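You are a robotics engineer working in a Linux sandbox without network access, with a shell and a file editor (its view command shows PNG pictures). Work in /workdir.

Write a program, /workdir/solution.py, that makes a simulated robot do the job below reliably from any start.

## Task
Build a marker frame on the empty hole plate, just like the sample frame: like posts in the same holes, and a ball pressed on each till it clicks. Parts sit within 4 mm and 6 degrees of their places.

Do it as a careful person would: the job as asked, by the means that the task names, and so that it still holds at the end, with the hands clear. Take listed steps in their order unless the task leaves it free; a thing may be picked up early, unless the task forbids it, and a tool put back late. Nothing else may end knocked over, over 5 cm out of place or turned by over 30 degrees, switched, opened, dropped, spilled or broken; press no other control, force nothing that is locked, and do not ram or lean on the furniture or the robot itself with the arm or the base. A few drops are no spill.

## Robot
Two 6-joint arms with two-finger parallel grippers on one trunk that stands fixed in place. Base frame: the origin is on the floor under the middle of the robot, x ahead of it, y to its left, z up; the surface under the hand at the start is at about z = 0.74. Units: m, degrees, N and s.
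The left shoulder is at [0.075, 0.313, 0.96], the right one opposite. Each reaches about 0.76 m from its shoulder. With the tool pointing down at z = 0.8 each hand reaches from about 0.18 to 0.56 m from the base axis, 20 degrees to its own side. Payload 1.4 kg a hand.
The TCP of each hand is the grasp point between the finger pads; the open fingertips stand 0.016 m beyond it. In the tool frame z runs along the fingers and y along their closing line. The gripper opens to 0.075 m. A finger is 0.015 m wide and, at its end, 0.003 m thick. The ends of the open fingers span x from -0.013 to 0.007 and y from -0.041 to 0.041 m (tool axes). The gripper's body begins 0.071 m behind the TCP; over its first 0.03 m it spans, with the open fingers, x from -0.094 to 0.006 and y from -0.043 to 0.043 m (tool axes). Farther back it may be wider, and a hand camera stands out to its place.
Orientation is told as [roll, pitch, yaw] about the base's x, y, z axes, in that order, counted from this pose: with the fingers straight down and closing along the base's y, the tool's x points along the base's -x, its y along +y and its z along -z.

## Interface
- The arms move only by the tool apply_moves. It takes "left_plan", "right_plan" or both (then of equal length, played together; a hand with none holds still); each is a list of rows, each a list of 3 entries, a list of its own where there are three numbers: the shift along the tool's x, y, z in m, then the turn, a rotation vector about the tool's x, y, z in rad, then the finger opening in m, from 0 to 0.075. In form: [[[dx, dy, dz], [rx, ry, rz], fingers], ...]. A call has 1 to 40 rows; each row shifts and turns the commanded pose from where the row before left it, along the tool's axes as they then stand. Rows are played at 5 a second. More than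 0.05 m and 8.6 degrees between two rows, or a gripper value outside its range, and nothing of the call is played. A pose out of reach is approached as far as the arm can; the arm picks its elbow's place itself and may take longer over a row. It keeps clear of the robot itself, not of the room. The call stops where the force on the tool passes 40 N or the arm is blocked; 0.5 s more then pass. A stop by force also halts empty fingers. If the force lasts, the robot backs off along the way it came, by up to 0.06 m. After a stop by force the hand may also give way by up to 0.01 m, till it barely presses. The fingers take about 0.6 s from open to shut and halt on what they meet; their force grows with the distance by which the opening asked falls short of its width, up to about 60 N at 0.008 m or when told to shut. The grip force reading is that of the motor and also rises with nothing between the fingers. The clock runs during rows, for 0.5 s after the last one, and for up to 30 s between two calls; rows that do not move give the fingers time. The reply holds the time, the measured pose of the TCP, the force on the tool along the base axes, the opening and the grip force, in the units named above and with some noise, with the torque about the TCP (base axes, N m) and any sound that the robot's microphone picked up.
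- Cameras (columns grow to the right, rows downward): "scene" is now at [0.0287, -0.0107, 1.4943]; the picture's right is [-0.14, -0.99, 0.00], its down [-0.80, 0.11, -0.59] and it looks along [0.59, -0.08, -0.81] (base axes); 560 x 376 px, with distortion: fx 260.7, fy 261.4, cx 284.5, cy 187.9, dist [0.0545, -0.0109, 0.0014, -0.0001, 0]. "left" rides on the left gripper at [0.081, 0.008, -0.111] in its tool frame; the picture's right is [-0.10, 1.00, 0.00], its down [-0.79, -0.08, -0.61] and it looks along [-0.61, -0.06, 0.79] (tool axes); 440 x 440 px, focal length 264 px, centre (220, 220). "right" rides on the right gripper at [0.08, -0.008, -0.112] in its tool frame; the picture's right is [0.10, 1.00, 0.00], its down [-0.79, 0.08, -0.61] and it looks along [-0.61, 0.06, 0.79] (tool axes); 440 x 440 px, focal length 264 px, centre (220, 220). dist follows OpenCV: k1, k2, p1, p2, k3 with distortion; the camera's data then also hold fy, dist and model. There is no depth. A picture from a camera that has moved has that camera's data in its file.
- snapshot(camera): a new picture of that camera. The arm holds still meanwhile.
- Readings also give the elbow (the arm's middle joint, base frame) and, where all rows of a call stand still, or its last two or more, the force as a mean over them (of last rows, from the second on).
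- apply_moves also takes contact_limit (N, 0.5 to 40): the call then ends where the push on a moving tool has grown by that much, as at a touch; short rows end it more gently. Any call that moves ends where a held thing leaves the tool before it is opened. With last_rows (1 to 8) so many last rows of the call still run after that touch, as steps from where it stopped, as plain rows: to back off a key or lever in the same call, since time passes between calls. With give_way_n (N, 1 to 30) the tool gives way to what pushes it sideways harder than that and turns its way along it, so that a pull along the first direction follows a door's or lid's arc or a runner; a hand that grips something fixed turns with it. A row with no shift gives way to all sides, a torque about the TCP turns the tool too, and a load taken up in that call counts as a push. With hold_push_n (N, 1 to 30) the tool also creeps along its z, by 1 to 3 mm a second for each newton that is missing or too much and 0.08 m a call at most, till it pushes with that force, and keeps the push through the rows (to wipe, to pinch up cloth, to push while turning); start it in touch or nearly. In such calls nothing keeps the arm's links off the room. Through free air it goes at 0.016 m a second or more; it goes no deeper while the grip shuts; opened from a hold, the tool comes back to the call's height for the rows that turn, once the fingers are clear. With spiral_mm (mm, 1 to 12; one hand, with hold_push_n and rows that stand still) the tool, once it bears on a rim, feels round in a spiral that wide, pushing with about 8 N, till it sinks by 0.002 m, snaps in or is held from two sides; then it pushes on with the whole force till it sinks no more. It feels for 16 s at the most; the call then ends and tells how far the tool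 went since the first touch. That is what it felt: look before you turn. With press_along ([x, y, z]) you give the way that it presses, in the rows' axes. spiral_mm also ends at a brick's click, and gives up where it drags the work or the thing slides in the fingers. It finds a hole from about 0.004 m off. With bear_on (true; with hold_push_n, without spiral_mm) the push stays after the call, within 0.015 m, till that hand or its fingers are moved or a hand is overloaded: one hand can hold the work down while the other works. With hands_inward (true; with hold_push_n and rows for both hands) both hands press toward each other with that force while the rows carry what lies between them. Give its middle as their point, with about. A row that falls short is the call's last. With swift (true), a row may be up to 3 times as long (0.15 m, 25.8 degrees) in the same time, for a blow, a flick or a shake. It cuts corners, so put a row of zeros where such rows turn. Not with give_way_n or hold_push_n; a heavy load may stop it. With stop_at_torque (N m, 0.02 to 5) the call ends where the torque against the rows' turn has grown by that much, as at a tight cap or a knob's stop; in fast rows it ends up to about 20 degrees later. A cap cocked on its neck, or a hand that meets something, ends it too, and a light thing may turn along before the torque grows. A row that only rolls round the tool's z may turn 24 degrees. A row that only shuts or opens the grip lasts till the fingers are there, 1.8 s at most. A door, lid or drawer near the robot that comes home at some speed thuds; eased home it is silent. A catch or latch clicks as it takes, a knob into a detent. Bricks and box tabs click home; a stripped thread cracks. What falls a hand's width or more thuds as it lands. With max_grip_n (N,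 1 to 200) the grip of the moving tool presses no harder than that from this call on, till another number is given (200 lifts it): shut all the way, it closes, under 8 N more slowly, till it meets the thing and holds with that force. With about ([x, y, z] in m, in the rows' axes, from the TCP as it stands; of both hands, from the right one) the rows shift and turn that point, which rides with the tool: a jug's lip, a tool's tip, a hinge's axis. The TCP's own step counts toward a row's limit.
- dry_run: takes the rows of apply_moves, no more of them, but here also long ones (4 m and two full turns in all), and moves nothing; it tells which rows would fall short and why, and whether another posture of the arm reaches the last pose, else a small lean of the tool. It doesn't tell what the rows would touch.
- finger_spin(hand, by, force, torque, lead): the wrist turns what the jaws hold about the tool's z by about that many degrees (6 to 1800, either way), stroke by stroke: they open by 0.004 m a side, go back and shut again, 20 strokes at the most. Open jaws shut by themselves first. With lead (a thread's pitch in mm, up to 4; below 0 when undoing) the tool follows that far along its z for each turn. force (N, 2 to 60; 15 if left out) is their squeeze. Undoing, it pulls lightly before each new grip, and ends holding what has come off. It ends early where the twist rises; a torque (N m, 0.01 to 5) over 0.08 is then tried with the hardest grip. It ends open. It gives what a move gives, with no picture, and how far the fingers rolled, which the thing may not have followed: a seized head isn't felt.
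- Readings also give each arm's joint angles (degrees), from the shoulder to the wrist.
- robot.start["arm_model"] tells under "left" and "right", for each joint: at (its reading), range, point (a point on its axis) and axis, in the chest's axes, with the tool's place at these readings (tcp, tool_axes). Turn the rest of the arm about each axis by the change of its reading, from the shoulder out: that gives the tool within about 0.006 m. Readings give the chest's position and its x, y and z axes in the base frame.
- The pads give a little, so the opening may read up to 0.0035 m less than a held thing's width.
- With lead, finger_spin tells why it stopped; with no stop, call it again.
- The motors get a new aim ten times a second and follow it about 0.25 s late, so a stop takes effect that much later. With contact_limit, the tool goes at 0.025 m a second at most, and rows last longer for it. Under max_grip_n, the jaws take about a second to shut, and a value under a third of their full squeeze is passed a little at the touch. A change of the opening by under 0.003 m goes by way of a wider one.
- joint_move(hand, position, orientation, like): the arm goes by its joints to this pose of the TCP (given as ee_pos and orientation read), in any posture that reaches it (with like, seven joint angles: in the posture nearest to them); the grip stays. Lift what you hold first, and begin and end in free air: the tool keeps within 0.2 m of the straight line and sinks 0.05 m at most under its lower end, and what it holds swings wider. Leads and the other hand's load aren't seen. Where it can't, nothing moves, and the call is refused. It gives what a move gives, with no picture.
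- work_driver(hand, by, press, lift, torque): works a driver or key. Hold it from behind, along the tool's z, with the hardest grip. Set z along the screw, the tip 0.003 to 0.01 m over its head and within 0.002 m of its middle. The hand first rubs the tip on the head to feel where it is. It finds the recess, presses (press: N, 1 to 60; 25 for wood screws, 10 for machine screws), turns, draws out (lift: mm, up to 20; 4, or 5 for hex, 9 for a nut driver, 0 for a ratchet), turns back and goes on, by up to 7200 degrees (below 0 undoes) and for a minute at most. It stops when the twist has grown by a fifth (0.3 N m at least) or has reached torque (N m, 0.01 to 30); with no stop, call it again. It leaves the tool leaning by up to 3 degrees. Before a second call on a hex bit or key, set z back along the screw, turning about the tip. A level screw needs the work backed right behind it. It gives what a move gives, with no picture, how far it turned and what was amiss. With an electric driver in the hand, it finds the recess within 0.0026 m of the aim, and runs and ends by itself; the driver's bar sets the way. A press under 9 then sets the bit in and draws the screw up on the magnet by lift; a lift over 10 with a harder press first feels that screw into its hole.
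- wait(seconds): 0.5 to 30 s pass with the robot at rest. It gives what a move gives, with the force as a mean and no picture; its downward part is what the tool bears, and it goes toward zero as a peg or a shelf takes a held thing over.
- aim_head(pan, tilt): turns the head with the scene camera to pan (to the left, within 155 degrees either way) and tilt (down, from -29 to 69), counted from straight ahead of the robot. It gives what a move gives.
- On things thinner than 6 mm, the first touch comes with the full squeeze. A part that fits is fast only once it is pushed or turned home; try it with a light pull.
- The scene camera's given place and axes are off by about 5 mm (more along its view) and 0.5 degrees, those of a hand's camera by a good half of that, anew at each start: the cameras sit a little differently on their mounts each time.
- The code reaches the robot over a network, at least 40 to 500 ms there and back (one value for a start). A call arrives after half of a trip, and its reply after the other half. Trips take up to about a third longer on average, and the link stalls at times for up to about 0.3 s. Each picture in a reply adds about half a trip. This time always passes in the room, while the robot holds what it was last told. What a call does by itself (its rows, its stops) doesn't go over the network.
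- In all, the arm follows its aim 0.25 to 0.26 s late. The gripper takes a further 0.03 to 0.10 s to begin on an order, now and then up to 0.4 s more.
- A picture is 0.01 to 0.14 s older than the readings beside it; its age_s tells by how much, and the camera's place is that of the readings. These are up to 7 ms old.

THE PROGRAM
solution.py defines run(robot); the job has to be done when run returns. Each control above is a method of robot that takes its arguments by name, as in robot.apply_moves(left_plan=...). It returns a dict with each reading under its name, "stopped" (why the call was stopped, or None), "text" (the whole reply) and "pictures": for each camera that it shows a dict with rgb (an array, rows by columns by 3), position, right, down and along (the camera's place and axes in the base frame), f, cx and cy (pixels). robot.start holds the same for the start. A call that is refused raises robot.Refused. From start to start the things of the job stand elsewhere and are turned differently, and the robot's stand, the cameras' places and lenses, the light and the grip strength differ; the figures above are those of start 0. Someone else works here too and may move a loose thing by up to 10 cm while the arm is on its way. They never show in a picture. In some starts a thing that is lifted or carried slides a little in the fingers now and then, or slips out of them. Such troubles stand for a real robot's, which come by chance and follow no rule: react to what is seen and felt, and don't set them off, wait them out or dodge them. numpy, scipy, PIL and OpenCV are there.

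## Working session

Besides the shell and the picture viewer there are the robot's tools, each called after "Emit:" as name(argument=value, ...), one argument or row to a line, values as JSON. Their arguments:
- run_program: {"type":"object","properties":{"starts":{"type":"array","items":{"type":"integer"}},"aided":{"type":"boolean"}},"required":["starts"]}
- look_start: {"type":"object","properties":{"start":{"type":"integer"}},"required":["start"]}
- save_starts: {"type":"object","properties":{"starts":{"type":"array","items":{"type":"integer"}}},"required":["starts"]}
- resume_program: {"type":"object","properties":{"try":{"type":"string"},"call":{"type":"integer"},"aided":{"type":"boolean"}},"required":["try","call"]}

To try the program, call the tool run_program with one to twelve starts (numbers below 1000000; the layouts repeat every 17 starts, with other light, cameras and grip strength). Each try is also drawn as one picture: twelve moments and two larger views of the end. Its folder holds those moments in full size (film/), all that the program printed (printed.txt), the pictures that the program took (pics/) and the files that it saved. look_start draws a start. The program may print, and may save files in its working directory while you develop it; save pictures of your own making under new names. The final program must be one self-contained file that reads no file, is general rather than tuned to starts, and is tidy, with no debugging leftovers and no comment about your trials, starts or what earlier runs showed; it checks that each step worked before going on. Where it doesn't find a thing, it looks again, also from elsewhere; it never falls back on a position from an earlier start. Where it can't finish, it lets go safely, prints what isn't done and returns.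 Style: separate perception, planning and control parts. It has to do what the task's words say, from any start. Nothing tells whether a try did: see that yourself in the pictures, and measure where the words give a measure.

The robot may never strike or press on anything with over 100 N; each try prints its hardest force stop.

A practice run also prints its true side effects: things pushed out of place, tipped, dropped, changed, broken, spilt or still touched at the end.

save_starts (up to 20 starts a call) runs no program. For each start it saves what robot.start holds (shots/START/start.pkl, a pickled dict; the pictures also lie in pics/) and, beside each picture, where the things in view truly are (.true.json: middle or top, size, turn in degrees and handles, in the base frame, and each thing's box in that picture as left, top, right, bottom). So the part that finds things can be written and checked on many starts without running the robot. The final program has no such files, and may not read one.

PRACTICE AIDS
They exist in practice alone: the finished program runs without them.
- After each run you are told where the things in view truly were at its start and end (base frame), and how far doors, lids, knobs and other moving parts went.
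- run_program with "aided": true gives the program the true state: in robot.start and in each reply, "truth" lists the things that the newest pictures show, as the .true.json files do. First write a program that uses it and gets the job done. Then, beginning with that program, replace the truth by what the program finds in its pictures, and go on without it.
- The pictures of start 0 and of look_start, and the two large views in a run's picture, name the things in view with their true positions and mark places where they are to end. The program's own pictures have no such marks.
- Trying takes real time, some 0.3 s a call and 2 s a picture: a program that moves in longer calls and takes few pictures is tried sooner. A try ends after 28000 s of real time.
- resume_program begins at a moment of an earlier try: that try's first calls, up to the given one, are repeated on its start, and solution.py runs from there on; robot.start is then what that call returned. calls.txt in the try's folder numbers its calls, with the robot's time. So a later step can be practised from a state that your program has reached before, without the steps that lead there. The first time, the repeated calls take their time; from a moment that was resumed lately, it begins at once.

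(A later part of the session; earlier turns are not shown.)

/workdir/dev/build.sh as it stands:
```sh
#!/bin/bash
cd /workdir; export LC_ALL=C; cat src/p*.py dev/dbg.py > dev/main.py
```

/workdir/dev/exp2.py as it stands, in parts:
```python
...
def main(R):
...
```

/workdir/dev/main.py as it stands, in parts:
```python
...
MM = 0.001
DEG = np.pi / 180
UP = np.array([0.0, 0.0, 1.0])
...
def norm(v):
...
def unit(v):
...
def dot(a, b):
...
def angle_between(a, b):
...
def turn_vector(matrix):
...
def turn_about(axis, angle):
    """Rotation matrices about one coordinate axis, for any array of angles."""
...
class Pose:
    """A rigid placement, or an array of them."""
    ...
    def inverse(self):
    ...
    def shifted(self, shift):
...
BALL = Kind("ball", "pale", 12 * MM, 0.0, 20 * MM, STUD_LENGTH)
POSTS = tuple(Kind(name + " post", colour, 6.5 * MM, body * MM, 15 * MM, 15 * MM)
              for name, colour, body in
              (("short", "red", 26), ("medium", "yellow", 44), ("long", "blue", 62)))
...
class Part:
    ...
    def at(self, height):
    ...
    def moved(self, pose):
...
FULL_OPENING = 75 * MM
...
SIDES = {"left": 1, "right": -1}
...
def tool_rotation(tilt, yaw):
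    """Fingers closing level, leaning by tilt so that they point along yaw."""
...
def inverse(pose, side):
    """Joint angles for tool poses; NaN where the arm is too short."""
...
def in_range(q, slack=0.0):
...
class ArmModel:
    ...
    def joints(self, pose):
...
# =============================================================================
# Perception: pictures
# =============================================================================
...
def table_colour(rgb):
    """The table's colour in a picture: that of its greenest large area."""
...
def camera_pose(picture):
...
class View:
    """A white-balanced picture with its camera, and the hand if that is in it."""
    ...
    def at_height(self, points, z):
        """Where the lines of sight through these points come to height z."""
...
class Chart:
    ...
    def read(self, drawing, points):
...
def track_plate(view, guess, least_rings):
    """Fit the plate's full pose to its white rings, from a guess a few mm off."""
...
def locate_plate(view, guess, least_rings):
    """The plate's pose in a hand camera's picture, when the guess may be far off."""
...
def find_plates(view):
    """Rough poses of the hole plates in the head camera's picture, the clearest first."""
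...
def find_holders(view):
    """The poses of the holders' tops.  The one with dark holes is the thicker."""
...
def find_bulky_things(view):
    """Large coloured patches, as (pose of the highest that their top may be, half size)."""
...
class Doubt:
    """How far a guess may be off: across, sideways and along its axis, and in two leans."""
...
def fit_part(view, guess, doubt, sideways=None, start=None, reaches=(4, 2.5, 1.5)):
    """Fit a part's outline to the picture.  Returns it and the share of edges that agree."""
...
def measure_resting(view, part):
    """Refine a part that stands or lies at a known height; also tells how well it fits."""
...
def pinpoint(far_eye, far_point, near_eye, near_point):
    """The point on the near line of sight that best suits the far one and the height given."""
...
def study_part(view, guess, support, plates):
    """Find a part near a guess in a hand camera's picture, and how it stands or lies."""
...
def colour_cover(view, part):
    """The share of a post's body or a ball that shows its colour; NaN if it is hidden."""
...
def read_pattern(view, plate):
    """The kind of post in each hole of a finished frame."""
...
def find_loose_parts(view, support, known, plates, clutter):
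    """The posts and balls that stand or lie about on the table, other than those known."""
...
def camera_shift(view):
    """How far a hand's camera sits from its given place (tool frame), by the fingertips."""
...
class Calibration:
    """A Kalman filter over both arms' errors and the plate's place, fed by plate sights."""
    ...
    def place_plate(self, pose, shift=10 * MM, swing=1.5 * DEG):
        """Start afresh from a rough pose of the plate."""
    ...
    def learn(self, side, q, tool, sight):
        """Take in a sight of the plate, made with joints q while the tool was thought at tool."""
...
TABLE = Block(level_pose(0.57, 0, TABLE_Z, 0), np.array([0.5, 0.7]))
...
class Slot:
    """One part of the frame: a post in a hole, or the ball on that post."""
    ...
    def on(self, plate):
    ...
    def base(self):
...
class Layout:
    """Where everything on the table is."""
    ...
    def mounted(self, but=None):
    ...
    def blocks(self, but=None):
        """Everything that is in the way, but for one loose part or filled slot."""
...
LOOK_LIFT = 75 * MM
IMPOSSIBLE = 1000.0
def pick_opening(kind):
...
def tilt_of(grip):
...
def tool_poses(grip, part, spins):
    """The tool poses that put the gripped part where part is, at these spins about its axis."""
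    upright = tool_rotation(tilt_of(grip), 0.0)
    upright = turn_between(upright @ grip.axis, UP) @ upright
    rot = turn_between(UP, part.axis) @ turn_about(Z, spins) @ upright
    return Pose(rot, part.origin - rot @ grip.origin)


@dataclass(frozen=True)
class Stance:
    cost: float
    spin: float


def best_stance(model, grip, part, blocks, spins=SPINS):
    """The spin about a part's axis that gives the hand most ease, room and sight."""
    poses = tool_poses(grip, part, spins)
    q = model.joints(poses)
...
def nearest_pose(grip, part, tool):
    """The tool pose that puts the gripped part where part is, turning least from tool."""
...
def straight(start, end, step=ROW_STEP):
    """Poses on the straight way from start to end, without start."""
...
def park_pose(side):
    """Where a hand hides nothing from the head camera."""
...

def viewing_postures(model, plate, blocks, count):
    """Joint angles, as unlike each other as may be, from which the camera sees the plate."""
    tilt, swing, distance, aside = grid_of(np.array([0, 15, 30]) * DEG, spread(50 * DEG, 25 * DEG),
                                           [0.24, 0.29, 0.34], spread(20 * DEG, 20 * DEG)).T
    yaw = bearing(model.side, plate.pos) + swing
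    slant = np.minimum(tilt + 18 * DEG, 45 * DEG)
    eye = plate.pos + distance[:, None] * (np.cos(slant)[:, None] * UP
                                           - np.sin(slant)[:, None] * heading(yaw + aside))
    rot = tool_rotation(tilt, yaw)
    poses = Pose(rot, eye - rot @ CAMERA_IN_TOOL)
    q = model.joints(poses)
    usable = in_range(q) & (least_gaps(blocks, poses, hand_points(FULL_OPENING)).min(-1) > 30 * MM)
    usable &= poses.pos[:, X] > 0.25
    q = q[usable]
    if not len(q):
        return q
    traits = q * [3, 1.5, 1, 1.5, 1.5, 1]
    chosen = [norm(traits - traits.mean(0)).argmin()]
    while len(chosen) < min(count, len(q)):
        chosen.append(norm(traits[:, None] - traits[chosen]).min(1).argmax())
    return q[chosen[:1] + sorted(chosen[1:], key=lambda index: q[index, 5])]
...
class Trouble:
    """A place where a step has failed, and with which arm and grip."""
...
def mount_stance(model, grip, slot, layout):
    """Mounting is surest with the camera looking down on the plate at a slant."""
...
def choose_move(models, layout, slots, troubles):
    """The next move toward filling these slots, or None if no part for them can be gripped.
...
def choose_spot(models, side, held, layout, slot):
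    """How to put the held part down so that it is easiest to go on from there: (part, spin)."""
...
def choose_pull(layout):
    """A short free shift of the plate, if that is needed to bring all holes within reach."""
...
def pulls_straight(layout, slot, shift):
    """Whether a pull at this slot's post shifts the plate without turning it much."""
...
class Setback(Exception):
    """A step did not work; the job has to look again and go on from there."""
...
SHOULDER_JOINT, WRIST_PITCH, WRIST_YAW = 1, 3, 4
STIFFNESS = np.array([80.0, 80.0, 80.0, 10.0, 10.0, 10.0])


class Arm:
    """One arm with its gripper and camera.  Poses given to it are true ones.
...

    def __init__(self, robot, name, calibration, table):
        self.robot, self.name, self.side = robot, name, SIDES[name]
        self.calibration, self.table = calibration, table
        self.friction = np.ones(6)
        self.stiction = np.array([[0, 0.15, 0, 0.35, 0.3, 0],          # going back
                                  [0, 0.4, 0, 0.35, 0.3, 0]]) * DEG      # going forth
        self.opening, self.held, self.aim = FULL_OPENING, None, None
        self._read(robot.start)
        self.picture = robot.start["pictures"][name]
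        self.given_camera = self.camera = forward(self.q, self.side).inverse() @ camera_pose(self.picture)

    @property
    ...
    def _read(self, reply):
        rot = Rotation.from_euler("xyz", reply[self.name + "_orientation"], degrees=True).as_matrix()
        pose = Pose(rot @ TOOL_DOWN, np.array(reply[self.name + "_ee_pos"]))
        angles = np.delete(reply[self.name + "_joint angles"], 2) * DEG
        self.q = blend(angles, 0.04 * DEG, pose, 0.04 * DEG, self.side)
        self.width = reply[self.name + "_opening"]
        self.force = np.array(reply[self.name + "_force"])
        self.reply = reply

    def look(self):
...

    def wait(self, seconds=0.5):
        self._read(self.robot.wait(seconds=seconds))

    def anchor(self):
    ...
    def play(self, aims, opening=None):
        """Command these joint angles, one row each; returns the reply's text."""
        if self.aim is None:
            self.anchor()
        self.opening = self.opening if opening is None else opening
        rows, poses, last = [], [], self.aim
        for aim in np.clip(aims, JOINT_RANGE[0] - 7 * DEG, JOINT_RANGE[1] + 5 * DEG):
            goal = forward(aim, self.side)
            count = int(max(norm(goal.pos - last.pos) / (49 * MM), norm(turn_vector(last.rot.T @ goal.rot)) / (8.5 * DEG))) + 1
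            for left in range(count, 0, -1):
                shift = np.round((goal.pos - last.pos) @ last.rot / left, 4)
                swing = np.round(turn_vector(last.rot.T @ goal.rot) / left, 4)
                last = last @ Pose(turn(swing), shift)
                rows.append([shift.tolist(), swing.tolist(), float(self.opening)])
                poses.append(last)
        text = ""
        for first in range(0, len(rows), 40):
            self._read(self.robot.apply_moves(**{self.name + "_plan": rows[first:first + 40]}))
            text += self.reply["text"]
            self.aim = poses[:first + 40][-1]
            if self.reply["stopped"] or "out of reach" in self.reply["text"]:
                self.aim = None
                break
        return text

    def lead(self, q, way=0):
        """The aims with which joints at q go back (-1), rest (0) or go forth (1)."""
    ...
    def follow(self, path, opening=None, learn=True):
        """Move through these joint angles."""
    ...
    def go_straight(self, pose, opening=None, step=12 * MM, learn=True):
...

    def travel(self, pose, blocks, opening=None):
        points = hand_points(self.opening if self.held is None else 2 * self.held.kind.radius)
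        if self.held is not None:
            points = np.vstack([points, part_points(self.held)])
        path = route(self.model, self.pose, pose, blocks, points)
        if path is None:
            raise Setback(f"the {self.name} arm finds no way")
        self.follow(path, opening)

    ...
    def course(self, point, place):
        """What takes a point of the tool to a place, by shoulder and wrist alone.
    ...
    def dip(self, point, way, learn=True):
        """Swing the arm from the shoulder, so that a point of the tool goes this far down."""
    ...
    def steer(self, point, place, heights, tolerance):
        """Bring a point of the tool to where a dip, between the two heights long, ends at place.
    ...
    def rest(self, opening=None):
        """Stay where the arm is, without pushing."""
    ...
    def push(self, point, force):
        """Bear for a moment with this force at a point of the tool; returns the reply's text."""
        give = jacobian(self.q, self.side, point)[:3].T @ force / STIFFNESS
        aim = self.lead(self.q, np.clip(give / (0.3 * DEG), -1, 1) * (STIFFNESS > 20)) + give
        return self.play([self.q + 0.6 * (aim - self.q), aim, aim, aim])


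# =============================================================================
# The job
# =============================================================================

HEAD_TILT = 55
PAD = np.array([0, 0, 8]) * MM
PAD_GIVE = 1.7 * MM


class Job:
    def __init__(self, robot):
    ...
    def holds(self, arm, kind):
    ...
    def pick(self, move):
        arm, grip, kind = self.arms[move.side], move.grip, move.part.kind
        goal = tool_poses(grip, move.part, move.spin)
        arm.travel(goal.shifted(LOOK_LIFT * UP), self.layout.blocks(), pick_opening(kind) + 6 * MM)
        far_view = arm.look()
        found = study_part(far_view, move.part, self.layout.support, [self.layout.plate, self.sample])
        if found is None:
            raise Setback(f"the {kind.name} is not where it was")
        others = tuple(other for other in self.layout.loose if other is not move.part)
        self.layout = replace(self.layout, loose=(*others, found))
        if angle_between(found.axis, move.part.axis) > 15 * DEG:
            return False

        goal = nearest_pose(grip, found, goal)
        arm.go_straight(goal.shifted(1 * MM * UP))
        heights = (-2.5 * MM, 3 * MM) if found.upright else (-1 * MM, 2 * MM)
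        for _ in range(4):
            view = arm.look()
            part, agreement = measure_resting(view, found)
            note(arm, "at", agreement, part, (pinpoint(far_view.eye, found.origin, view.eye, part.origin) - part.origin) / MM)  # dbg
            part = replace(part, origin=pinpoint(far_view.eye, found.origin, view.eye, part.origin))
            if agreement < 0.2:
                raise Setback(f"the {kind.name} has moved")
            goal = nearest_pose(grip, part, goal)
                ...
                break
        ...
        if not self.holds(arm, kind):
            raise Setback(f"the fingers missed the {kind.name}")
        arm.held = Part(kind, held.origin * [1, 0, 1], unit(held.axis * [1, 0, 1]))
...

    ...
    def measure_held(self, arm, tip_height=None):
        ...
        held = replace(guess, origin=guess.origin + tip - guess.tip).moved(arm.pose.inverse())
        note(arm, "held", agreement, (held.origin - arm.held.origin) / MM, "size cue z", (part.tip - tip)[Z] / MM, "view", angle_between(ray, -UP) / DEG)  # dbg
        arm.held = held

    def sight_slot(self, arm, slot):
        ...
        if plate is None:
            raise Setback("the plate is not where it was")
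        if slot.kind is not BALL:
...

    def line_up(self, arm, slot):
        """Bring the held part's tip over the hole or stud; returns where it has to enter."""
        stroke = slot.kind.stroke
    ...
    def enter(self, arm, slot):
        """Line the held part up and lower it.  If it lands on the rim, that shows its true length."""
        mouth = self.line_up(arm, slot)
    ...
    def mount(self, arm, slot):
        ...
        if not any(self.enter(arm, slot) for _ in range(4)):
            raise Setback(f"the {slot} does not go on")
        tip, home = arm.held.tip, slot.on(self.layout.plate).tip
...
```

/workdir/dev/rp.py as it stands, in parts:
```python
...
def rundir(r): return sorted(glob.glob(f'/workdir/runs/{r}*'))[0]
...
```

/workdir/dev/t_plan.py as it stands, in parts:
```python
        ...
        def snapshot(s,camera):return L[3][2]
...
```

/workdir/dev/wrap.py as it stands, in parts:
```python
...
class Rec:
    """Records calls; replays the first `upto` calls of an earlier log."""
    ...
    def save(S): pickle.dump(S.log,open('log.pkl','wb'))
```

```bash
cd /workdir; python3 - <<'E'
s=open('src/p4_ctrl.py').read()
s=s.replace('''        self.opening, self.held, self.aim = FULL_OPENING, None, None
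''','''        self.opening, self.held, self.aim, self.sounds = FULL_OPENING, None, None, ""
''')
s=s.replace('''        self.force = np.array(reply[self.name + "_force"])
''','''        self.force = np.array(reply[self.name + "_force"])  # dbg
        self.sounds += reply.get("heard") or ""
''')
s=s.replace('''    def wait(self, seconds=0.5):
        self._read(self.robot.wait(seconds=seconds))
''','''    def holds(self, kind):
        return abs(self.width + PAD_GIVE - 2 * kind.radius) < 2.5 * MM
''')
s=s.replace('''STIFFNESS = np.array([80.0, 80.0, 80.0, 10.0, 10.0, 10.0])
''','''STIFFNESS = np.array([80.0, 80.0, 80.0, 10.0, 10.0, 10.0])
PAD_GIVE = 1.7 * MM
''')
s=s.replace('''"""Command these joint angles, one row each; returns the reply's text."""''','''"""Command these joint angles, one row each.  A stop leaves the aim unknown."""''')
s=s.replace('''        text = ""
''','').replace('''            text += self.reply["text"]
''','').replace('''                break
        return text
''','''                note(self, "STOPPED", self.reply["stopped"], self.reply["text"][:150])  # dbg
                break
''')
s=s.replace('''    def travel(self''','''    def rise(self, height, step=12 * MM):
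        """Go straight up, as far as the arm reaches."""
        path = self.model.joints(straight(self.pose, self.pose.shifted(height * UP), step))
        path = path[np.logical_and.accumulate(in_range(path, 8 * DEG))]
        if len(path):
            self.follow(path, learn=False)

    def travel(self''')
s=s.replace('''"""Bear for a moment with this force at a point of the tool; returns the reply's text."""''','''"""Bear for a moment with this force at a point of the tool."""''')
s=s.replace('''        return self.play([self.q + 0.6 * (aim - self.q), aim, aim, aim])
''','''        self.play([self.q + 0.6 * (aim - self.q), aim, aim, aim])

    def drag(self, shift):
        """Pull what the fingers hold along the table, making up for the joints' give."""
        most = np.array([3, 3, 3, 8, 6, 3]) * DEG
        end = self.pose.shifted(shift - 1 * MM * UP)
        aim = self.lead(self.q)
        for goal in [*self.model.joints(straight(self.pose, end, 4 * MM)), self.model.joints(end)]:
            aim = goal + np.clip(aim - self.q, -most, most) - 0.3 * (goal - self.q)
            self.play([aim, aim])
            note(self, "drag", (self.pose.pos - end.pos) / MM, (aim - self.q) / DEG, self.force)  # dbg
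        self.rest()
''')
open('src/p4_ctrl.py','w').write(s)

s=open('src/p3_plan.py').read()
s=s.replace('''def viewing_postures''','''def search_poses(side):
    """Poses from which a hand's camera sweeps its half of the table."""
    return [Pose(tool_rotation(tilt * DEG, side * yaw * DEG), np.array([x, side * y, 0.95]))
            for x, y, tilt, yaw in ((0.26, 0.36, -15, 10), (0.26, 0.24, -15, -40), (0.32, 0.08, -10, -25),
                                    (0.46, 0.12, 10, -25), (0.46, 0.3, 10, 0))]


def viewing_postures''')
open('src/p3_plan.py','w').write(s)
E
cat > src/p5_job.py <<'E'
# =============================================================================
# The job: keeping track of the table
# =============================================================================

HEAD_AIMS = ((0, 55), (15, 60), (-15, 60), (0, 45))


def same_place(first, second, shift, swing):
    return (norm(first.pos - second.pos) < shift
            and norm(turn_vector(first.rot @ second.rot.T)) < swing)


class Scout:
    """Looks with the head and the hands, and keeps the layout up to date."""

    def __init__(self, robot):
        self.robot = robot
        self.calibration = Calibration()
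        self.arms = {side: Arm(robot, name, self.calibration) for name, side in SIDES.items()}
        self.head_shift = np.zeros(3)
        self.layout = None
        self.studied = []    # loose parts as a hand's camera has seen them

    def update(self, **changes):
        self.layout = replace(self.layout, **changes)

    def park(self, arm):
        arm.travel(park_pose(arm.side), [TABLE] if self.layout is None else self.layout.blocks())

    def head_view(self):
        picture = self.robot.snapshot(camera="scene")["pictures"]["scene"]
        return View(picture, camera_pose(picture).shifted(self.head_shift), table_colour(picture["rgb"]))

    def read_task(self):
        """Find the empty plate and the sample, and read the sample until two looks agree."""
        earlier = []
        for pan, tilt in HEAD_AIMS:
            self.robot.aim_head(pan=pan, tilt=tilt)
            for _ in range(2):
                view = self.head_view()
                plates = sorted(((plate, read_pattern(view, plate)) for plate in find_plates(view)),
                                key=lambda found: len(found[1]))
                if len(plates) < 2 or not plates[1][1]:
                    continue
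                (plate, _), (model, pattern) = plates
                if pattern in earlier:
                    slots = tuple(Slot(kind, hole, post) for hole, post in pattern.items() for kind in (post, BALL))
                    self.layout = Layout(plate, model, slots)
                    self.calibration.place_plate(plate)
                    return
                earlier.append(pattern)
        raise Setback("the plate and the sample frame were not both found")

    def survey(self):
        """Take stock with the head camera.  Returns the plate as it shows there, or None."""
        view = self.head_view()
        found, seen = find_plates(view), [None, None]
        gaps = np.array([[norm(new.pos - old.pos) for new in found] for old in self.layout.plates])
        for old, new in zip(*linear_sum_assignment(gaps)):
            if gaps[old, new] < 0.15:
                seen[old] = found[new]
        plate, model = (new or old for new, old in zip(seen, self.layout.plates))
        self.update(plate=plate, sample=model, holders=tuple(find_holders(view)),
                    clutter=tuple(find_bulky_things(view)))
        self.note_loose(self.studied + self.loose_parts(view))
        note(None, "survey", len(found), *self.layout.loose)  # dbg
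        self.update(plate=self.calibration.plate)
        return seen[0]

    def follow_plate(self):
        """Survey, and start afresh from there if the plate has been moved."""
        seen = self.survey()
        if seen is not None and not same_place(seen, self.layout.plate, 7 * MM, 4 * DEG):
            note(None, "PLATE MOVED", (seen.pos - self.layout.plate.pos) / MM, (seen.yaw - self.layout.plate.yaw) / DEG)  # dbg
            self.calibration.place_plate(seen, 5 * MM)
            self.update(plate=self.calibration.plate)

    def loose_parts(self, view):
        layout = self.layout
        return find_loose_parts(view, layout.support, layout.mounted(), layout.plates, layout.clutter)

    def note_loose(self, parts):
        """Keep these as the loose parts; of two at one place, the first."""
        kept = []
        for part in parts:
            if not any(part.kind is other.kind and norm((part.middle - other.middle)[:2]) < 16 * MM for other in kept):
                kept.append(part)
        self.update(loose=tuple(kept))

    def replace_part(self, old, new):
        """Forget a loose part, or learn of one, or both."""
        self.studied = [part for part in (new, *self.studied) if part is not None and part is not old]
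        self.note_loose(self.studied + [part for part in self.layout.loose if part is not old])

    def find_camera(self, arm):
        """Find how the hand's camera sits on its mount, from where it sees the fingertips."""
        shifts = []
        for yaw in (0, -20, -35, 15, -50):
            pose = Pose(tool_rotation(0.0, arm.side * yaw * DEG), np.array([0.3, 0.38 * arm.side, 0.9]))
            arm.travel(pose, self.layout.blocks(), FULL_OPENING)
            arm.look()
            arm.table = table_colour(arm.picture["rgb"])
            shift = camera_shift(arm.view())
            note(arm, "shift", None if shift is None else shift / MM)  # dbg
            if shift is not None:
                if any(norm(shift - other) < 1 * MM for other in shifts):
                    shifts = [shift]
                    break
                shifts.append(shift)
        if shifts:
            arm.camera = arm.given_camera.shifted(np.median(shifts, axis=0))

    def sight_plate(self, arm, least_rings, rough=False):
        """Look at the plate and learn from it.  Returns it as this arm now sees it, or None."""
        view = arm.look()
        sight = None if rough else track_plate(view, self.layout.plate, least_rings)
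        sight = sight or locate_plate(view, self.layout.plate, max(least_rings, 4))
        if sight is None:
            note(arm, "plate not seen")  # dbg
            return None
        note(arm, "plate", sight.rings, (sight.pose.pos - self.calibration.plate.pos) / MM, turn_vector(sight.pose.rot @ self.calibration.plate.rot.T) / DEG)  # dbg
        self.calibration.learn(arm.side, arm.q, view.tool, sight)
        self.update(plate=self.calibration.plate)
        return arm.pose @ view.tool.inverse() @ sight.pose

    def tour(self, arm, count):
        """Take the arm through postures from which it sees the plate, stopping at each."""
        for q in viewing_postures(arm.model, self.layout.plate, self.layout.blocks(), count):
            arm.travel(arm.model.pose(q), self.layout.blocks())
            yield
        self.park(arm)

    def calibrate(self, arm):
        """Learn the arm's errors from the plate; returns whether it was seen often enough."""
        sights = 0
        for _ in self.tour(arm, 6):
            sights += self.sight_plate(arm, 6, rough=sights < 3) is not None
        return sights >= 4

    def prepare(self):
        for arm in self.arms.values():
            self.park(arm)
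        self.read_task()
        before = self.survey() or self.layout.plate
        for arm in self.arms.values():
            self.find_camera(arm)
            self.park(arm)
        for _ in range(3):
            calibrated = all([self.calibrate(arm) for arm in self.arms.values()])
            after = self.survey() or before
            if calibrated and same_place(before, after, 5 * MM, 3 * DEG):
                break
            self.calibration.place_plate(after)
            self.update(plate=after)
            before = after
        self.head_shift = self.layout.plate.pos - after.pos
        note(None, "head shift", self.head_shift / MM)  # dbg
        self.follow_plate()

    def search(self):
        """Look for loose parts all over the table with the hands' cameras."""
        found = []
        for arm in self.arms.values():
            for pose in search_poses(arm.side):
                arm.travel(pose, self.layout.blocks(), FULL_OPENING)
                found += self.loose_parts(arm.look())
            self.park(arm)
        found.sort(key=lambda part: not part.upright)
        self.note_loose(self.studied + found)
        self.studied = list(self.layout.loose)
        self.follow_plate()

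    def inspect(self):
        """Look at the frame from several sides, and note any part that is not in its place."""
        cover = dict.fromkeys(self.layout.filled, np.nan)
        for arm in self.arms.values():
            for _ in self.tour(arm, 2):
                plate = self.sight_plate(arm, 3)
                if plate is not None:
                    cover = {slot: np.fmax(share, colour_cover(arm.view(), slot.on(plate)))
                             for slot, share in cover.items()}
        note(None, "inspect", [(str(slot), round(float(share), 2)) for slot, share in cover.items()])  # dbg
        self.update(filled=frozenset(slot for slot, share in cover.items() if not share < 0.3))


# =============================================================================
# The job: handling one part
# =============================================================================

PAD = np.array([0, 0, 8]) * MM


class Fitter:
    """Takes parts, and mounts them or puts them down, with one arm."""

    def __init__(self, arm, scout):
        self.arm, self.scout = arm, scout

    @property
    def layout(self):
        return self.scout.layout

    def pick(self, move):
        """Take the part.  Returns False if it turns out to lie otherwise than was planned for."""
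        arm, grip, kind = self.arm, move.grip, move.part.kind
        goal = tool_poses(grip, move.part, move.spin)
        arm.travel(goal.shifted(LOOK_LIFT * UP), self.layout.blocks(), pick_opening(kind) + 6 * MM)
        far_view = arm.look()
        found = study_part(far_view, move.part, self.layout.support, self.layout.plates)
        self.scout.replace_part(move.part, found)
        if found is None:
            raise Setback(f"the {kind.name} is not where it was")
        if angle_between(found.axis, move.part.axis) > 15 * DEG:
            return False

        goal = nearest_pose(grip, found, goal) if found.upright else level_grip(grip, found, goal)
        arm.go_straight(goal.shifted(1 * MM * UP))
        heights = (-2.5 * MM, 3 * MM) if found.upright else (-1 * MM, 2 * MM)
        self.scout.replace_part(found, None)
        for _ in range(4):
            view = arm.look()
            part, agreement = measure_resting(view, found)
            note(arm, "at", agreement, part, (pinpoint(far_view.eye, found.origin, view.eye, part.origin) - part.origin) / MM)  # dbg
            if agreement < 0.2:
                raise Setback(f"the {kind.name} has moved")
            part = replace(part, origin=pinpoint(far_view.eye, found.origin, view.eye, part.origin))
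            place = goal.place(PAD) + part.middle - found.middle
            if arm.steer(PAD, place, heights, np.array([0, 0, 0, 2, 1.1, 0]) * MM):
                break
        held = part.moved(arm.pose.inverse())
        arm.rest(0.0)
        if not arm.holds(kind):
            raise Setback(f"the fingers missed the {kind.name}")
        arm.held = Part(kind, held.origin * [1, 0, 1], unit(held.axis * [1, kind is BALL, 1]))
        note(arm, "gripped", held.origin / MM, grip.origin / MM)  # dbg
        arm.rise(22 * MM, 6 * MM)
        return True

    def measure_held(self, tip_height=None):
        """Refit the held part in the last picture, keeping its tip's depth unless its height is given."""
        arm = self.arm
        if not arm.holds(arm.held.kind):
            raise Setback(f"the {arm.held.kind.name} has slipped out")
        view, guess = arm.view(), arm.held.moved(arm.pose)
        part, agreement = fit_part(view, guess, Doubt((3 * MM, 1 * MM, 3 * MM), (1 * DEG, 0.5 * DEG)),
                                   arm.pose.rot[:, Y])
        ray = unit(part.tip - view.eye)
        if tip_height is None:
            tip = view.eye + ray * dot(guess.tip - view.eye, ray)
        else:
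            tip = view.at_height(part.tip, tip_height)
        held = replace(guess, origin=guess.origin + tip - guess.tip).moved(arm.pose.inverse())
        note(arm, "held", agreement, (held.origin - arm.held.origin) / MM, "size cue z", (part.tip - tip)[Z] / MM, "view", angle_between(ray, -UP) / DEG)  # dbg
        arm.held = held

    def sight_slot(self, slot):
        """Look at the slot and the held part; returns the part as it would sit there."""
        plate = self.scout.sight_plate(self.arm, 2)
        if plate is None:
            raise Setback("the plate is not where it was")
        self.measure_held()
        if slot.kind is not BALL:
            return slot.on(plate)
        post, agreement = fit_part(self.arm.view(), slot.base.on(plate),
                                   Doubt((0.3 * MM, 0.3 * MM, 0.05 * MM), (1.5 * DEG, 1.5 * DEG)))
        note(self.arm, "post", agreement, (post.at(slot.post.body) - slot.base.on(plate).at(slot.post.body)) / MM)  # dbg
        return Part(BALL, post.at(slot.post.body + BALL.below), plate.rot[:, Z])

    def gap(self, slot):
        """Look how far the held part still is above home."""
        home = self.sight_slot(slot).tip
        note(self.arm, "gap", (self.arm.pose.place(self.arm.held.tip) - home) / MM)  # dbg
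        return (self.arm.pose.place(self.arm.held.tip) - home)[Z]

    def line_up(self, slot):
        """Bring the held part's tip over the hole or stud; returns where it has to enter."""
        arm, stroke = self.arm, slot.kind.stroke
        target = self.sight_slot(slot)
        arm.go_straight(nearest_pose(arm.held, target, arm.pose).shifted((stroke + 8 * MM) * UP), step=6 * MM)
        for _ in range(8):
            mouth = self.sight_slot(slot).tip + stroke * UP
            if arm.steer(arm.held.tip, mouth, (3 * MM, 13 * MM), 0.8 * MM):
                break
        note_truth(arm, slot)  # dbg
        return mouth

    def enter(self, slot):
        """Line the held part up and lower it.  If it lands on the rim, that shows its true length."""
        arm, kind = self.arm, slot.kind
        entered = kind.stroke - (1.7 * MM if kind is BALL else 3.5 * MM)
        mouth = self.line_up(slot)
        tip = arm.held.tip
        arm.dip(tip, arm.course(tip, mouth)[1][SHOULDER_JOINT] + 13 * MM, learn=False)
        note(arm, "dipped", (arm.pose.place(tip) - mouth) / MM)  # dbg
        if self.gap(slot) < entered:
            return True
        arm.push(tip, -5 * UP)
        note(arm, "pushed", 5, (arm.pose.place(tip) - mouth) / MM)  # dbg
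        arm.rest()
        gap = self.gap(slot)
        if gap < entered or "snap" in arm.sounds:
            return True
        note_truth(arm, slot)  # dbg
        self.measure_held(arm.pose.place(arm.held.tip)[Z] - gap + kind.stroke)
        arm.rise(12 * MM, 6 * MM)
        return False

    def press_home(self, slot):
        """Push an entered post down to its shoulder, or an entered ball till it clicks."""
        arm, home = self.arm, slot.on(self.layout.plate).tip
        if slot.kind is BALL:
            for force in (9, 14, 18):
                if "snap" not in arm.sounds:
                    arm.push(arm.held.tip, -force * UP)
                    note(arm, "pushed", force, (arm.pose.place(arm.held.tip) - home) / MM)  # dbg
            arm.rest()
            self.gap(slot)  # dbg
            return "snap" in arm.sounds
        arm.go_straight(arm.pose.shifted((home - arm.pose.place(arm.held.tip)) * UP), step=4 * MM, learn=False)
        for force in (4, 9):
            arm.push(arm.held.tip, -force * UP)
            note(arm, "pushed", force, (arm.pose.place(arm.held.tip) - home) / MM)  # dbg
            arm.rest()
            if self.gap(slot) < 2.5 * MM:
                return True
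        return False

    def mount(self, slot):
        """Put the held part in its slot, and keep hold of it."""
        arm = self.arm
        stance = mount_stance(arm.model, arm.held, slot, self.layout)
        if stance.cost >= IMPOSSIBLE:
            raise Setback(f"the {slot} is out of reach with this grip")
        goal = tool_poses(arm.held, slot.on(self.layout.plate), stance.spin)
        arm.travel(goal.shifted((slot.kind.stroke + 24 * MM) * UP), self.layout.blocks())
        arm.sounds = ""
        for _ in range(5):
            if self.enter(slot):
                if self.press_home(slot):
                    note_truth(arm, slot)  # dbg
                    self.scout.update(filled=self.layout.filled | {slot})
                    return
                arm.rise(slot.kind.stroke + 8 * MM, 6 * MM)
        raise Setback(f"the {slot} does not go on")

    def pull_plate(self, shift):
        """Shift the plate by the post that the fingers hold."""
        self.arm.drag(shift)
        self.scout.calibration.place_plate(self.layout.plate.shifted(shift), 5 * MM, 5 * DEG)
        self.scout.update(plate=self.scout.calibration.plate)
        self.arm.push(self.arm.held.tip, -4 * UP)

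    def set_down(self, slot):
        """Put the held part on a free spot of the table, from which it can go to its slot."""
        arm = self.arm
        part, spin = choose_spot(self.scout.calibration.models, arm.side, arm.held, self.layout, slot)
        if part is None:
            raise Setback(f"there is no spot for the {arm.held.kind.name}")
        note(arm, "SET DOWN", part)  # dbg
        arm.travel(tool_poses(arm.held, part, spin).shifted(20 * MM * UP), self.layout.blocks())
        arm.look()
        self.measure_held()
        arm.go_straight(nearest_pose(arm.held, part, arm.pose).shifted(-3 * MM * UP), step=3 * MM, learn=False)
        note(arm, "down", (arm.pose.place(arm.held.origin) - part.origin) / MM)  # dbg
        self.scout.replace_part(None, part)

    def let_go(self, kind):
        self.arm.rest()
        self.arm.rest(pick_opening(kind))
        self.arm.held = None
        self.arm.rise(45 * MM)

    def back_off(self, kind):
        """Get clear after a setback, keeping the part if the fingers still have it."""
        arm = self.arm
        arm.rest()
        if arm.held is not None and arm.holds(kind):
            arm.rise(40 * MM)
        else:
            self.let_go(kind)
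        self.scout.park(arm)


# =============================================================================
# The job: the whole frame
# =============================================================================

MOST_MOVES = 45
DOUBTFUL_COST = 45


class Job:
    def __init__(self, robot):
        self.scout = Scout(robot)
        self.refused = robot.Refused
        self.troubles = []
        self.searched = self.pulled = False

    def next_move(self):
        """Posts go first, then balls.  Where no part is found, the hands' cameras search."""
        for stage in (POSTS, [BALL]):
            while True:
                layout = self.scout.layout
                slots = [slot for slot in layout.missing
                         if slot.kind in stage and (slot.kind is not BALL or slot.base in layout.filled)]
                if not slots:
                    break
                pull = None if self.pulled or stage is not POSTS else choose_pull(layout)
                handles = [slot for slot in slots if pull is not None and pulls_straight(layout, slot, pull)]
                move = choose_move(self.scout.calibration.models, layout, handles or slots, self.troubles)
                if move is not None and (move.cost < DOUBTFUL_COST or self.searched):
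                    return move, pull if handles else None
                if self.searched:
                    break
                self.searched = True
                self.scout.search()
        return None, None

    def deliver(self, fitter, move, pull):
        """Mount the held part, with a second try after a fresh look; else put it down."""
        arm = fitter.arm
        for _ in range(2 if move.direct else 0):
            try:
                fitter.mount(move.slot)
            except Setback as setback:
                print(setback)
                fitter.back_off(move.part.kind)
                self.scout.follow_plate()
                if arm.held is None:
                    return
                self.troubles.append(Trouble(move.slot.on(fitter.layout.plate).origin, arm.side, arm.held))
            else:
                self.searched = False
                if pull is not None:
                    self.pulled = True
                    fitter.pull_plate(pull)
                break
        else:
            fitter.set_down(move.slot)
        fitter.let_go(move.part.kind)

    def carry_out(self, move, pull):
        fitter = Fitter(self.scout.arms[move.side], self.scout)
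        try:
            if fitter.pick(move):
                self.deliver(fitter, move, pull)
        except (Setback, self.refused) as setback:
            print(setback)
            self.troubles.append(Trouble(move.part.origin, move.side, move.grip))
            fitter.back_off(move.part.kind)
            if fitter.arm.held is not None:
                fitter.set_down(move.slot)
                fitter.let_go(move.part.kind)
        self.scout.park(fitter.arm)

    def work(self):
        self.scout.prepare()
        for _ in range(MOST_MOVES):
            move, pull = self.next_move()
            if move is not None:
                note(None, "MOVE", move.side, move.part, str(move.slot), tilt_of(move.grip) / DEG, move.cost, move.direct, pull)  # dbg
                self.carry_out(move, pull)
            else:
                filled = self.scout.layout.filled
                self.scout.inspect()
                if self.scout.layout.filled == filled:
                    return
            self.scout.follow_plate()


def run(robot):
    job = Job(robot)
    job.work()
    missing = job.scout.layout.missing
    print("Not done: " + ", ".join(map(str, missing)) if missing else "The frame is complete.")
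E
python3 - <<'E'
s=open('/workdir/src/p4_ctrl.py').read()
s=s.replace('''    def __init__(self, robot, name, calibration, table):
        self.robot, self.name, self.side = robot, name, SIDES[name]
        self.calibration, self.table = calibration, table
''','''    def __init__(self, robot, name, calibration):
        self.robot, self.name, self.side = robot, name, SIDES[name]
        self.calibration = calibration
''').replace('''        self.picture = robot.start["pictures"][name]
''','''        self.picture = robot.start["pictures"][name]
        self.table = table_colour(self.picture["rgb"])
''')
open('/workdir/src/p4_ctrl.py','w').write(s)
s=open('/workdir/src/p3_plan.py').read()
s=s.replace('''    return Pose(rot, part.origin - rot @ grip.origin)


# =============================================================================
# Planning: paths''','''    return Pose(rot, part.origin - rot @ grip.origin)


def level_grip(grip, part, tool):
    """The same for a lying part, with the turn about the upright alone."""
    axis = tool.rot @ grip.axis
    rot = turn_about(Z, np.arctan2(np.cross(axis, part.axis)[Z], dot(axis[:2], part.axis[:2]))) @ tool.rot
    return Pose(rot, part.origin - rot @ grip.origin)


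# =============================================================================
# Planning: paths''')
open('/workdir/src/p3_plan.py','w').write(s)
E
cat > dev/dbg.py <<'E'


# ---- development only
np.set_printoptions(precision=2, suppress=True, linewidth=220)
REC = [None]
import sys as _sys, builtins as _b
OUT = [None]
def print(*a):
    _b.print(f"[{getattr(REC[0],'n','')}] !!", *a)
    if OUT[0]: _b.print(f"[{getattr(REC[0],'n','')}] !!", *a, file=OUT[0], flush=True)
def _fmt(a):
    if isinstance(a, Part): return f"{a.kind.name[0]}@{np.round(a.origin*1000,1)}" + ("" if a.tilt < 0.01 else f"ax{a.axis}")
    if isinstance(a, (float, np.floating)): return f"{a:.2f}"
    return str(a)
def note(arm, tag, *a):
    R = REC[0]; x = ""
    if R is None: return
    if arm is not None:
        r = arm.reply
        if tag in ('dipped', 'sunk', 'pushed', 'gripped', 'gap', 'down'): x = f" F={np.round(arm.force)} w={arm.width*1000:.1f} {r.get('heard') or ''}"
    _b.print(f"[{getattr(R,'n','')}]{'' if arm is None else arm.name[0]} {tag}", *map(_fmt, a), x, file=OUT[0] or _sys.stdout, flush=True)
def note_truth(arm, slot):
    T = getattr(REC[0], 'truth', None)
    if not T: return
    p = arm.held.moved(arm.pose).middle
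    note(None, "      truth", [(t['name'][:6], t['centre'], t['tilt']) for t in T if t['name'] == 'hole plate' or (t['name'].endswith(('post', 'ball')) and norm(np.array(t['centre'][:2]) - p[:2]) < 0.02)], "thought", np.round(p, 4).tolist())
E
cat > dev/stub_main.py <<'E'
import sys,shutil,importlib.util; sys.path.insert(0,'/workdir/dev')
import wrap
def run(robot):
    shutil.copy('/workdir/dev/main.py','main_used.py')
    import main
    R=main.REC[0]=wrap.Rec(robot); main.OUT[0]=open('notes.txt','w')
    try: main.run(R)
    finally: R.save()
E
cat > dev/replay.py <<'E'
import sys,time;sys.path.insert(0,'/workdir/dev')
from rp import *
R=main.REC[0]=wrap.Rec(None,rundir(sys.argv[1]))
try: main.run(R)
except wrap.End as e: print(e)
E
cp dev/stub_main.py solution.py; bash dev/build.sh; python3 -m pyflakes dev/main.py 2>&1 | head; python3 dev/replay.py 015_start0 | tail
```

```text
python3.13: No module named pyflakes
[6] !! replay diverged at 7: apply_moves vs snapshot
```

Emit:
run_program(
  starts=[1,2,4,14],
  aided=true,
)

```text
start 1: the program ran to its end; ended at 1746 s after 1009 calls; force stops 0; side effects: none; picture: runs/018_start1/film.png
truly, at the start (base frame, m): hole plate middle [0.435, -0.064, 0.75], turned 37.0 degrees; short post middle [0.339, 0.226, 0.765], turned -83.0 degrees; short post middle [0.695, 0.077, 0.765], turned 48.0 degrees; medium post middle [0.499, 0.182, 0.779], turned -79.0 degrees; medium post middle [0.54, 0.232, 0.779], turned -79.0 degrees; long post middle [0.555, 0.15, 0.788], turned -79.0 degrees; long post middle [0.548, 0.191, 0.788], turned -79.0 degrees; marker ball middle [0.409, -0.234, 0.756], turned 143.0 degrees; marker ball middle [0.614, 0.007, 0.756], turned 144.0 degrees; marker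 ball middle [0.427, -0.373, 0.756], turned 178.0 degrees; marker ball middle [0.483, -0.352, 0.768], turned 137.0 degrees; marker ball middle [0.52, -0.195, 0.755], turned 61.0 degrees; ball holder middle [0.509, -0.293, 0.748], turned -96.0 degrees; post holder middle [0.523, 0.186, 0.75], turned -79.0 degrees
truly, at the end (base frame, m): hole plate middle [0.435, -0.064, 0.75], turned 37.0 degrees; short post middle [0.406, -0.144, 0.77], turned -123.0 degrees; short post middle [0.526, -0.054, 0.77], turned 18.0 degrees; medium post middle [0.416, -0.074, 0.779], turned -127.0 degrees; medium post middle [0.466, 0.026, 0.779], turned -41.0 degrees; long post middle [0.426, -0.004, 0.788], turned -68.0 degrees; long post middle [0.346, -0.064, 0.788], turned -120.0 degrees; marker ball middle [0.406, -0.144, 0.802], turned 163.0 degrees; marker ball middle [0.526, -0.054, 0.802], turned 134.0 degrees; marker ball middle [0.466, 0.026, 0.82], turned -35.0 degrees; marker ball middle [0.416, -0.074, 0.82], turned -141.0 degrees; marker ball middle [0.346, -0.064, 0.838], turned 111.0 degrees; marker ball middle [0.426, -0.004, 0.838], turned -5.0 degrees; ball holder middle [0.509, -0.291, 0.748], turned -97.0 degrees; post holder middle [0.523, 0.186, 0.75], turned -79.0 degrees
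[514] !! the ball at A3 does not go on
[614] !! the ball at A3 does not go on
[650] !! the fingers missed the ball
[699] !! the ball has moved
[729] !! the ball has moved
[777] !! the ball is not where it was
[806] !! the ball has moved
[1009] !! The frame is complete.

start 2: the program ran to its end; ended at 774 s after 423 calls; force stops 0; side effects: none; picture: runs/018_start2/film.png
truly, at the start (base frame, m): hole plate middle [0.395, 0.0, 0.75], turned 173.0 degrees; short post middle [0.57, 0.095, 0.765], turned -63.0 degrees; short post middle [0.389, 0.15, 0.765], turned -135.0 degrees; medium post middle [0.404, 0.254, 0.779], turned -65.0 degrees; medium post middle [0.432, 0.313, 0.779], turned -65.0 degrees; long post middle [0.467, 0.237, 0.788], turned -65.0 degrees; long post middle [0.449, 0.275, 0.788], turned -65.0 degrees; marker ball middle [0.618, -0.139, 0.756], turned -52.0 degrees; marker ball middle [0.446, -0.214, 0.756], turned 100.0 degrees; marker ball middle [0.509, -0.316, 0.756], turned 146.0 degrees; marker ball middle [0.49, 0.125, 0.756], turned -116.0 degrees; marker ball middle [0.627, 0.025, 0.756], turned 179.0 degrees; marker ball middle [0.574, -0.276, 0.756], turned 61.0 degrees; post holder middle [0.427, 0.264, 0.75], turned -65.0 degrees; ball holder middle [0.525, -0.19, 0.748], turned -90.0 degrees
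truly, at the end (base frame, m): hole plate middle [0.395, 0.0, 0.75], turned 173.0 degrees; short post middle [0.323, 0.055, 0.77], turned -73.0 degrees; short post middle [0.471, 0.036, 0.77], turned -145.0 degrees; medium post middle [0.415, -0.007, 0.779], turned -114.0 degrees; medium post middle [0.31, -0.044, 0.779], turned -145.0 degrees; long post middle [0.359, -0.05, 0.788], turned -85.0 degrees; long post middle [0.458, -0.063, 0.788], turned -105.0 degrees; marker ball middle [0.471, 0.036, 0.802], turned -32.0 degrees; marker ball middle [0.323, 0.056, 0.802], turned -173.0 degrees; marker ball middle [0.459, -0.063, 0.838], turned 176.0 degrees; marker ball middle [0.359, -0.05, 0.838], turned -147.0 degrees; marker ball middle [0.415, -0.007, 0.82], turned 169.0 degrees; marker ball middle [0.31, -0.044, 0.82], turned 131.0 degrees; post holder middle [0.427, 0.264, 0.75], turned -65.0 degrees; ball holder middle [0.525, -0.19, 0.748], turned -90.0 degrees
[257] !! the ball is not where it was
[288] !! the ball is not where it was
[423] !! The frame is complete.

start 4: the program ran to its end; ended at 1666 s after 669 calls; force stops 0; side effects: none; picture: runs/018_start4/film.png
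truly, at the start (base frame, m): hole plate middle [0.658, 0.059, 0.75], turned 95.0 degrees; short post middle [0.578, 0.273, 0.765], turned 83.0 degrees; short post middle [0.539, 0.285, 0.765], turned 159.0 degrees; medium post middle [0.425, 0.261, 0.779], turned -77.0 degrees; medium post middle [0.464, 0.314, 0.779], turned -77.0 degrees; long post middle [0.483, 0.232, 0.788], turned -77.0 degrees; long post middle [0.474, 0.273, 0.788], turned -77.0 degrees; marker ball middle [0.459, -0.132, 0.768], turned 74.0 degrees; marker ball middle [0.583, -0.235, 0.756], turned -31.0 degrees; marker ball middle [0.465, -0.004, 0.756], turned 177.0 degrees; marker ball middle [0.482, -0.224, 0.756], turned -28.0 degrees; marker ball middle [0.512, -0.267, 0.756], turned 97.0 degrees; ball holder middle [0.503, -0.122, 0.748], turned -85.0 degrees; post holder middle [0.449, 0.267, 0.75], turned -77.0 degrees
truly, at the end (base frame, m): hole plate middle [0.641, 0.056, 0.75], turned 91.0 degrees; short post middle [0.36, 0.12, 0.747], turned 60.0 degrees; short post middle [0.686, 0.135, 0.77], turned 141.0 degrees; medium post middle [0.638, 0.035, 0.779], turned -88.0 degrees; medium post middle [0.586, 0.133, 0.779], turned -37.0 degrees; long post middle [0.587, 0.083, 0.788], turned -87.0 degrees; long post middle [0.589, -0.016, 0.788], turned -77.0 degrees; marker ball middle [0.459, -0.132, 0.768], turned 74.0 degrees; marker ball middle [0.583, -0.235, 0.756], turned -31.0 degrees; marker ball middle [0.465, -0.004, 0.756], turned 177.0 degrees; marker ball middle [0.686, -0.18, 0.756], turned 92.0 degrees; marker ball middle [0.482, -0.224, 0.756], turned -28.0 degrees; marker ball middle [0.512, -0.267, 0.756], turned 97.0 degrees; post holder middle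 [0.449, 0.267, 0.75], turned -77.0 degrees; ball holder middle [0.503, -0.122, 0.748], turned -85.0 degrees
[280] !! the short post is not where it was
[291] !! the short post has moved
[343] !! the short post is not where it was
[354] !! the short post has moved
[412] !! the short post is not where it was
[423] !! the short post has moved
[498] !! the short post is not where it was
[532] !! the short post is not where it was
[545] !! the short post is not where it was
[589] !! the fingers missed the short post
[615] !! the fingers missed the short post
[628] !! the short post is not where it was
[649] !! the short post has moved
[662] !! the short post is not where it was
[669] !! Not done: short post at A1, ball at A1, ball at D1, ball at B2, ball at A3, ball at C3, ball at D3

start 14: the program ran to its end; ended at 1015 s after 518 calls; force stops 0; side effects: none; picture: runs/018_start14/film.png
truly, at the start (base frame, m): hole plate middle [0.553, -0.088, 0.75], turned -89.0 degrees; short post middle [0.748, 0.136, 0.765], turned 39.0 degrees; short post middle [0.376, 0.035, 0.765], turned 125.0 degrees; medium post middle [0.513, 0.169, 0.779], turned -74.0 degrees; medium post middle [0.55, 0.223, 0.779], turned -74.0 degrees; long post middle [0.573, 0.142, 0.788], turned -74.0 degrees; long post middle [0.561, 0.183, 0.788], turned -74.0 degrees; marker ball middle [0.403, -0.073, 0.756], turned -21.0 degrees; marker ball middle [0.422, -0.374, 0.756], turned -91.0 degrees; marker ball middle [0.644, -0.28, 0.756], turned 44.0 degrees; marker ball middle [0.418, -0.2, 0.756], turned 81.0 degrees; marker ball middle [0.528, -0.238, 0.756], turned -170.0 degrees; ball holder middle [0.572, -0.31, 0.748], turned -104.0 degrees; post holder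 middle [0.537, 0.176, 0.75], turned -74.0 degrees
truly, at the end (base frame, m): hole plate middle [0.553, -0.088, 0.75], turned -89.0 degrees; short post middle [0.506, -0.019, 0.77], turned 11.0 degrees; short post middle [0.509, -0.169, 0.77], turned 85.0 degrees; medium post middle [0.609, -0.166, 0.779], turned -114.0 degrees; medium post middle [0.557, -0.067, 0.779], turned -84.0 degrees; long post middle [0.608, -0.116, 0.788], turned -103.0 degrees; long post middle [0.606, -0.016, 0.788], turned -84.0 degrees; marker ball middle [0.606, -0.016, 0.838], turned -2.0 degrees; marker ball middle [0.609, -0.166, 0.82], turned -70.0 degrees; marker ball middle [0.506, -0.019, 0.802], turned -59.0 degrees; marker ball middle [0.608, -0.116, 0.838], turned 93.0 degrees; marker ball middle [0.556, -0.067, 0.82], turned 91.0 degrees; marker ball middle [0.509, -0.169, 0.802], turned -130.0 degrees; ball holder middle [0.572, -0.31, 0.748], turned -104.0 degrees; post holder middle [0.535, 0.175, 0.75], turned -75.0 degrees
[429] !! the plate is not where it was
[435] !! the plate is not where it was
[518] !! The frame is complete.
```

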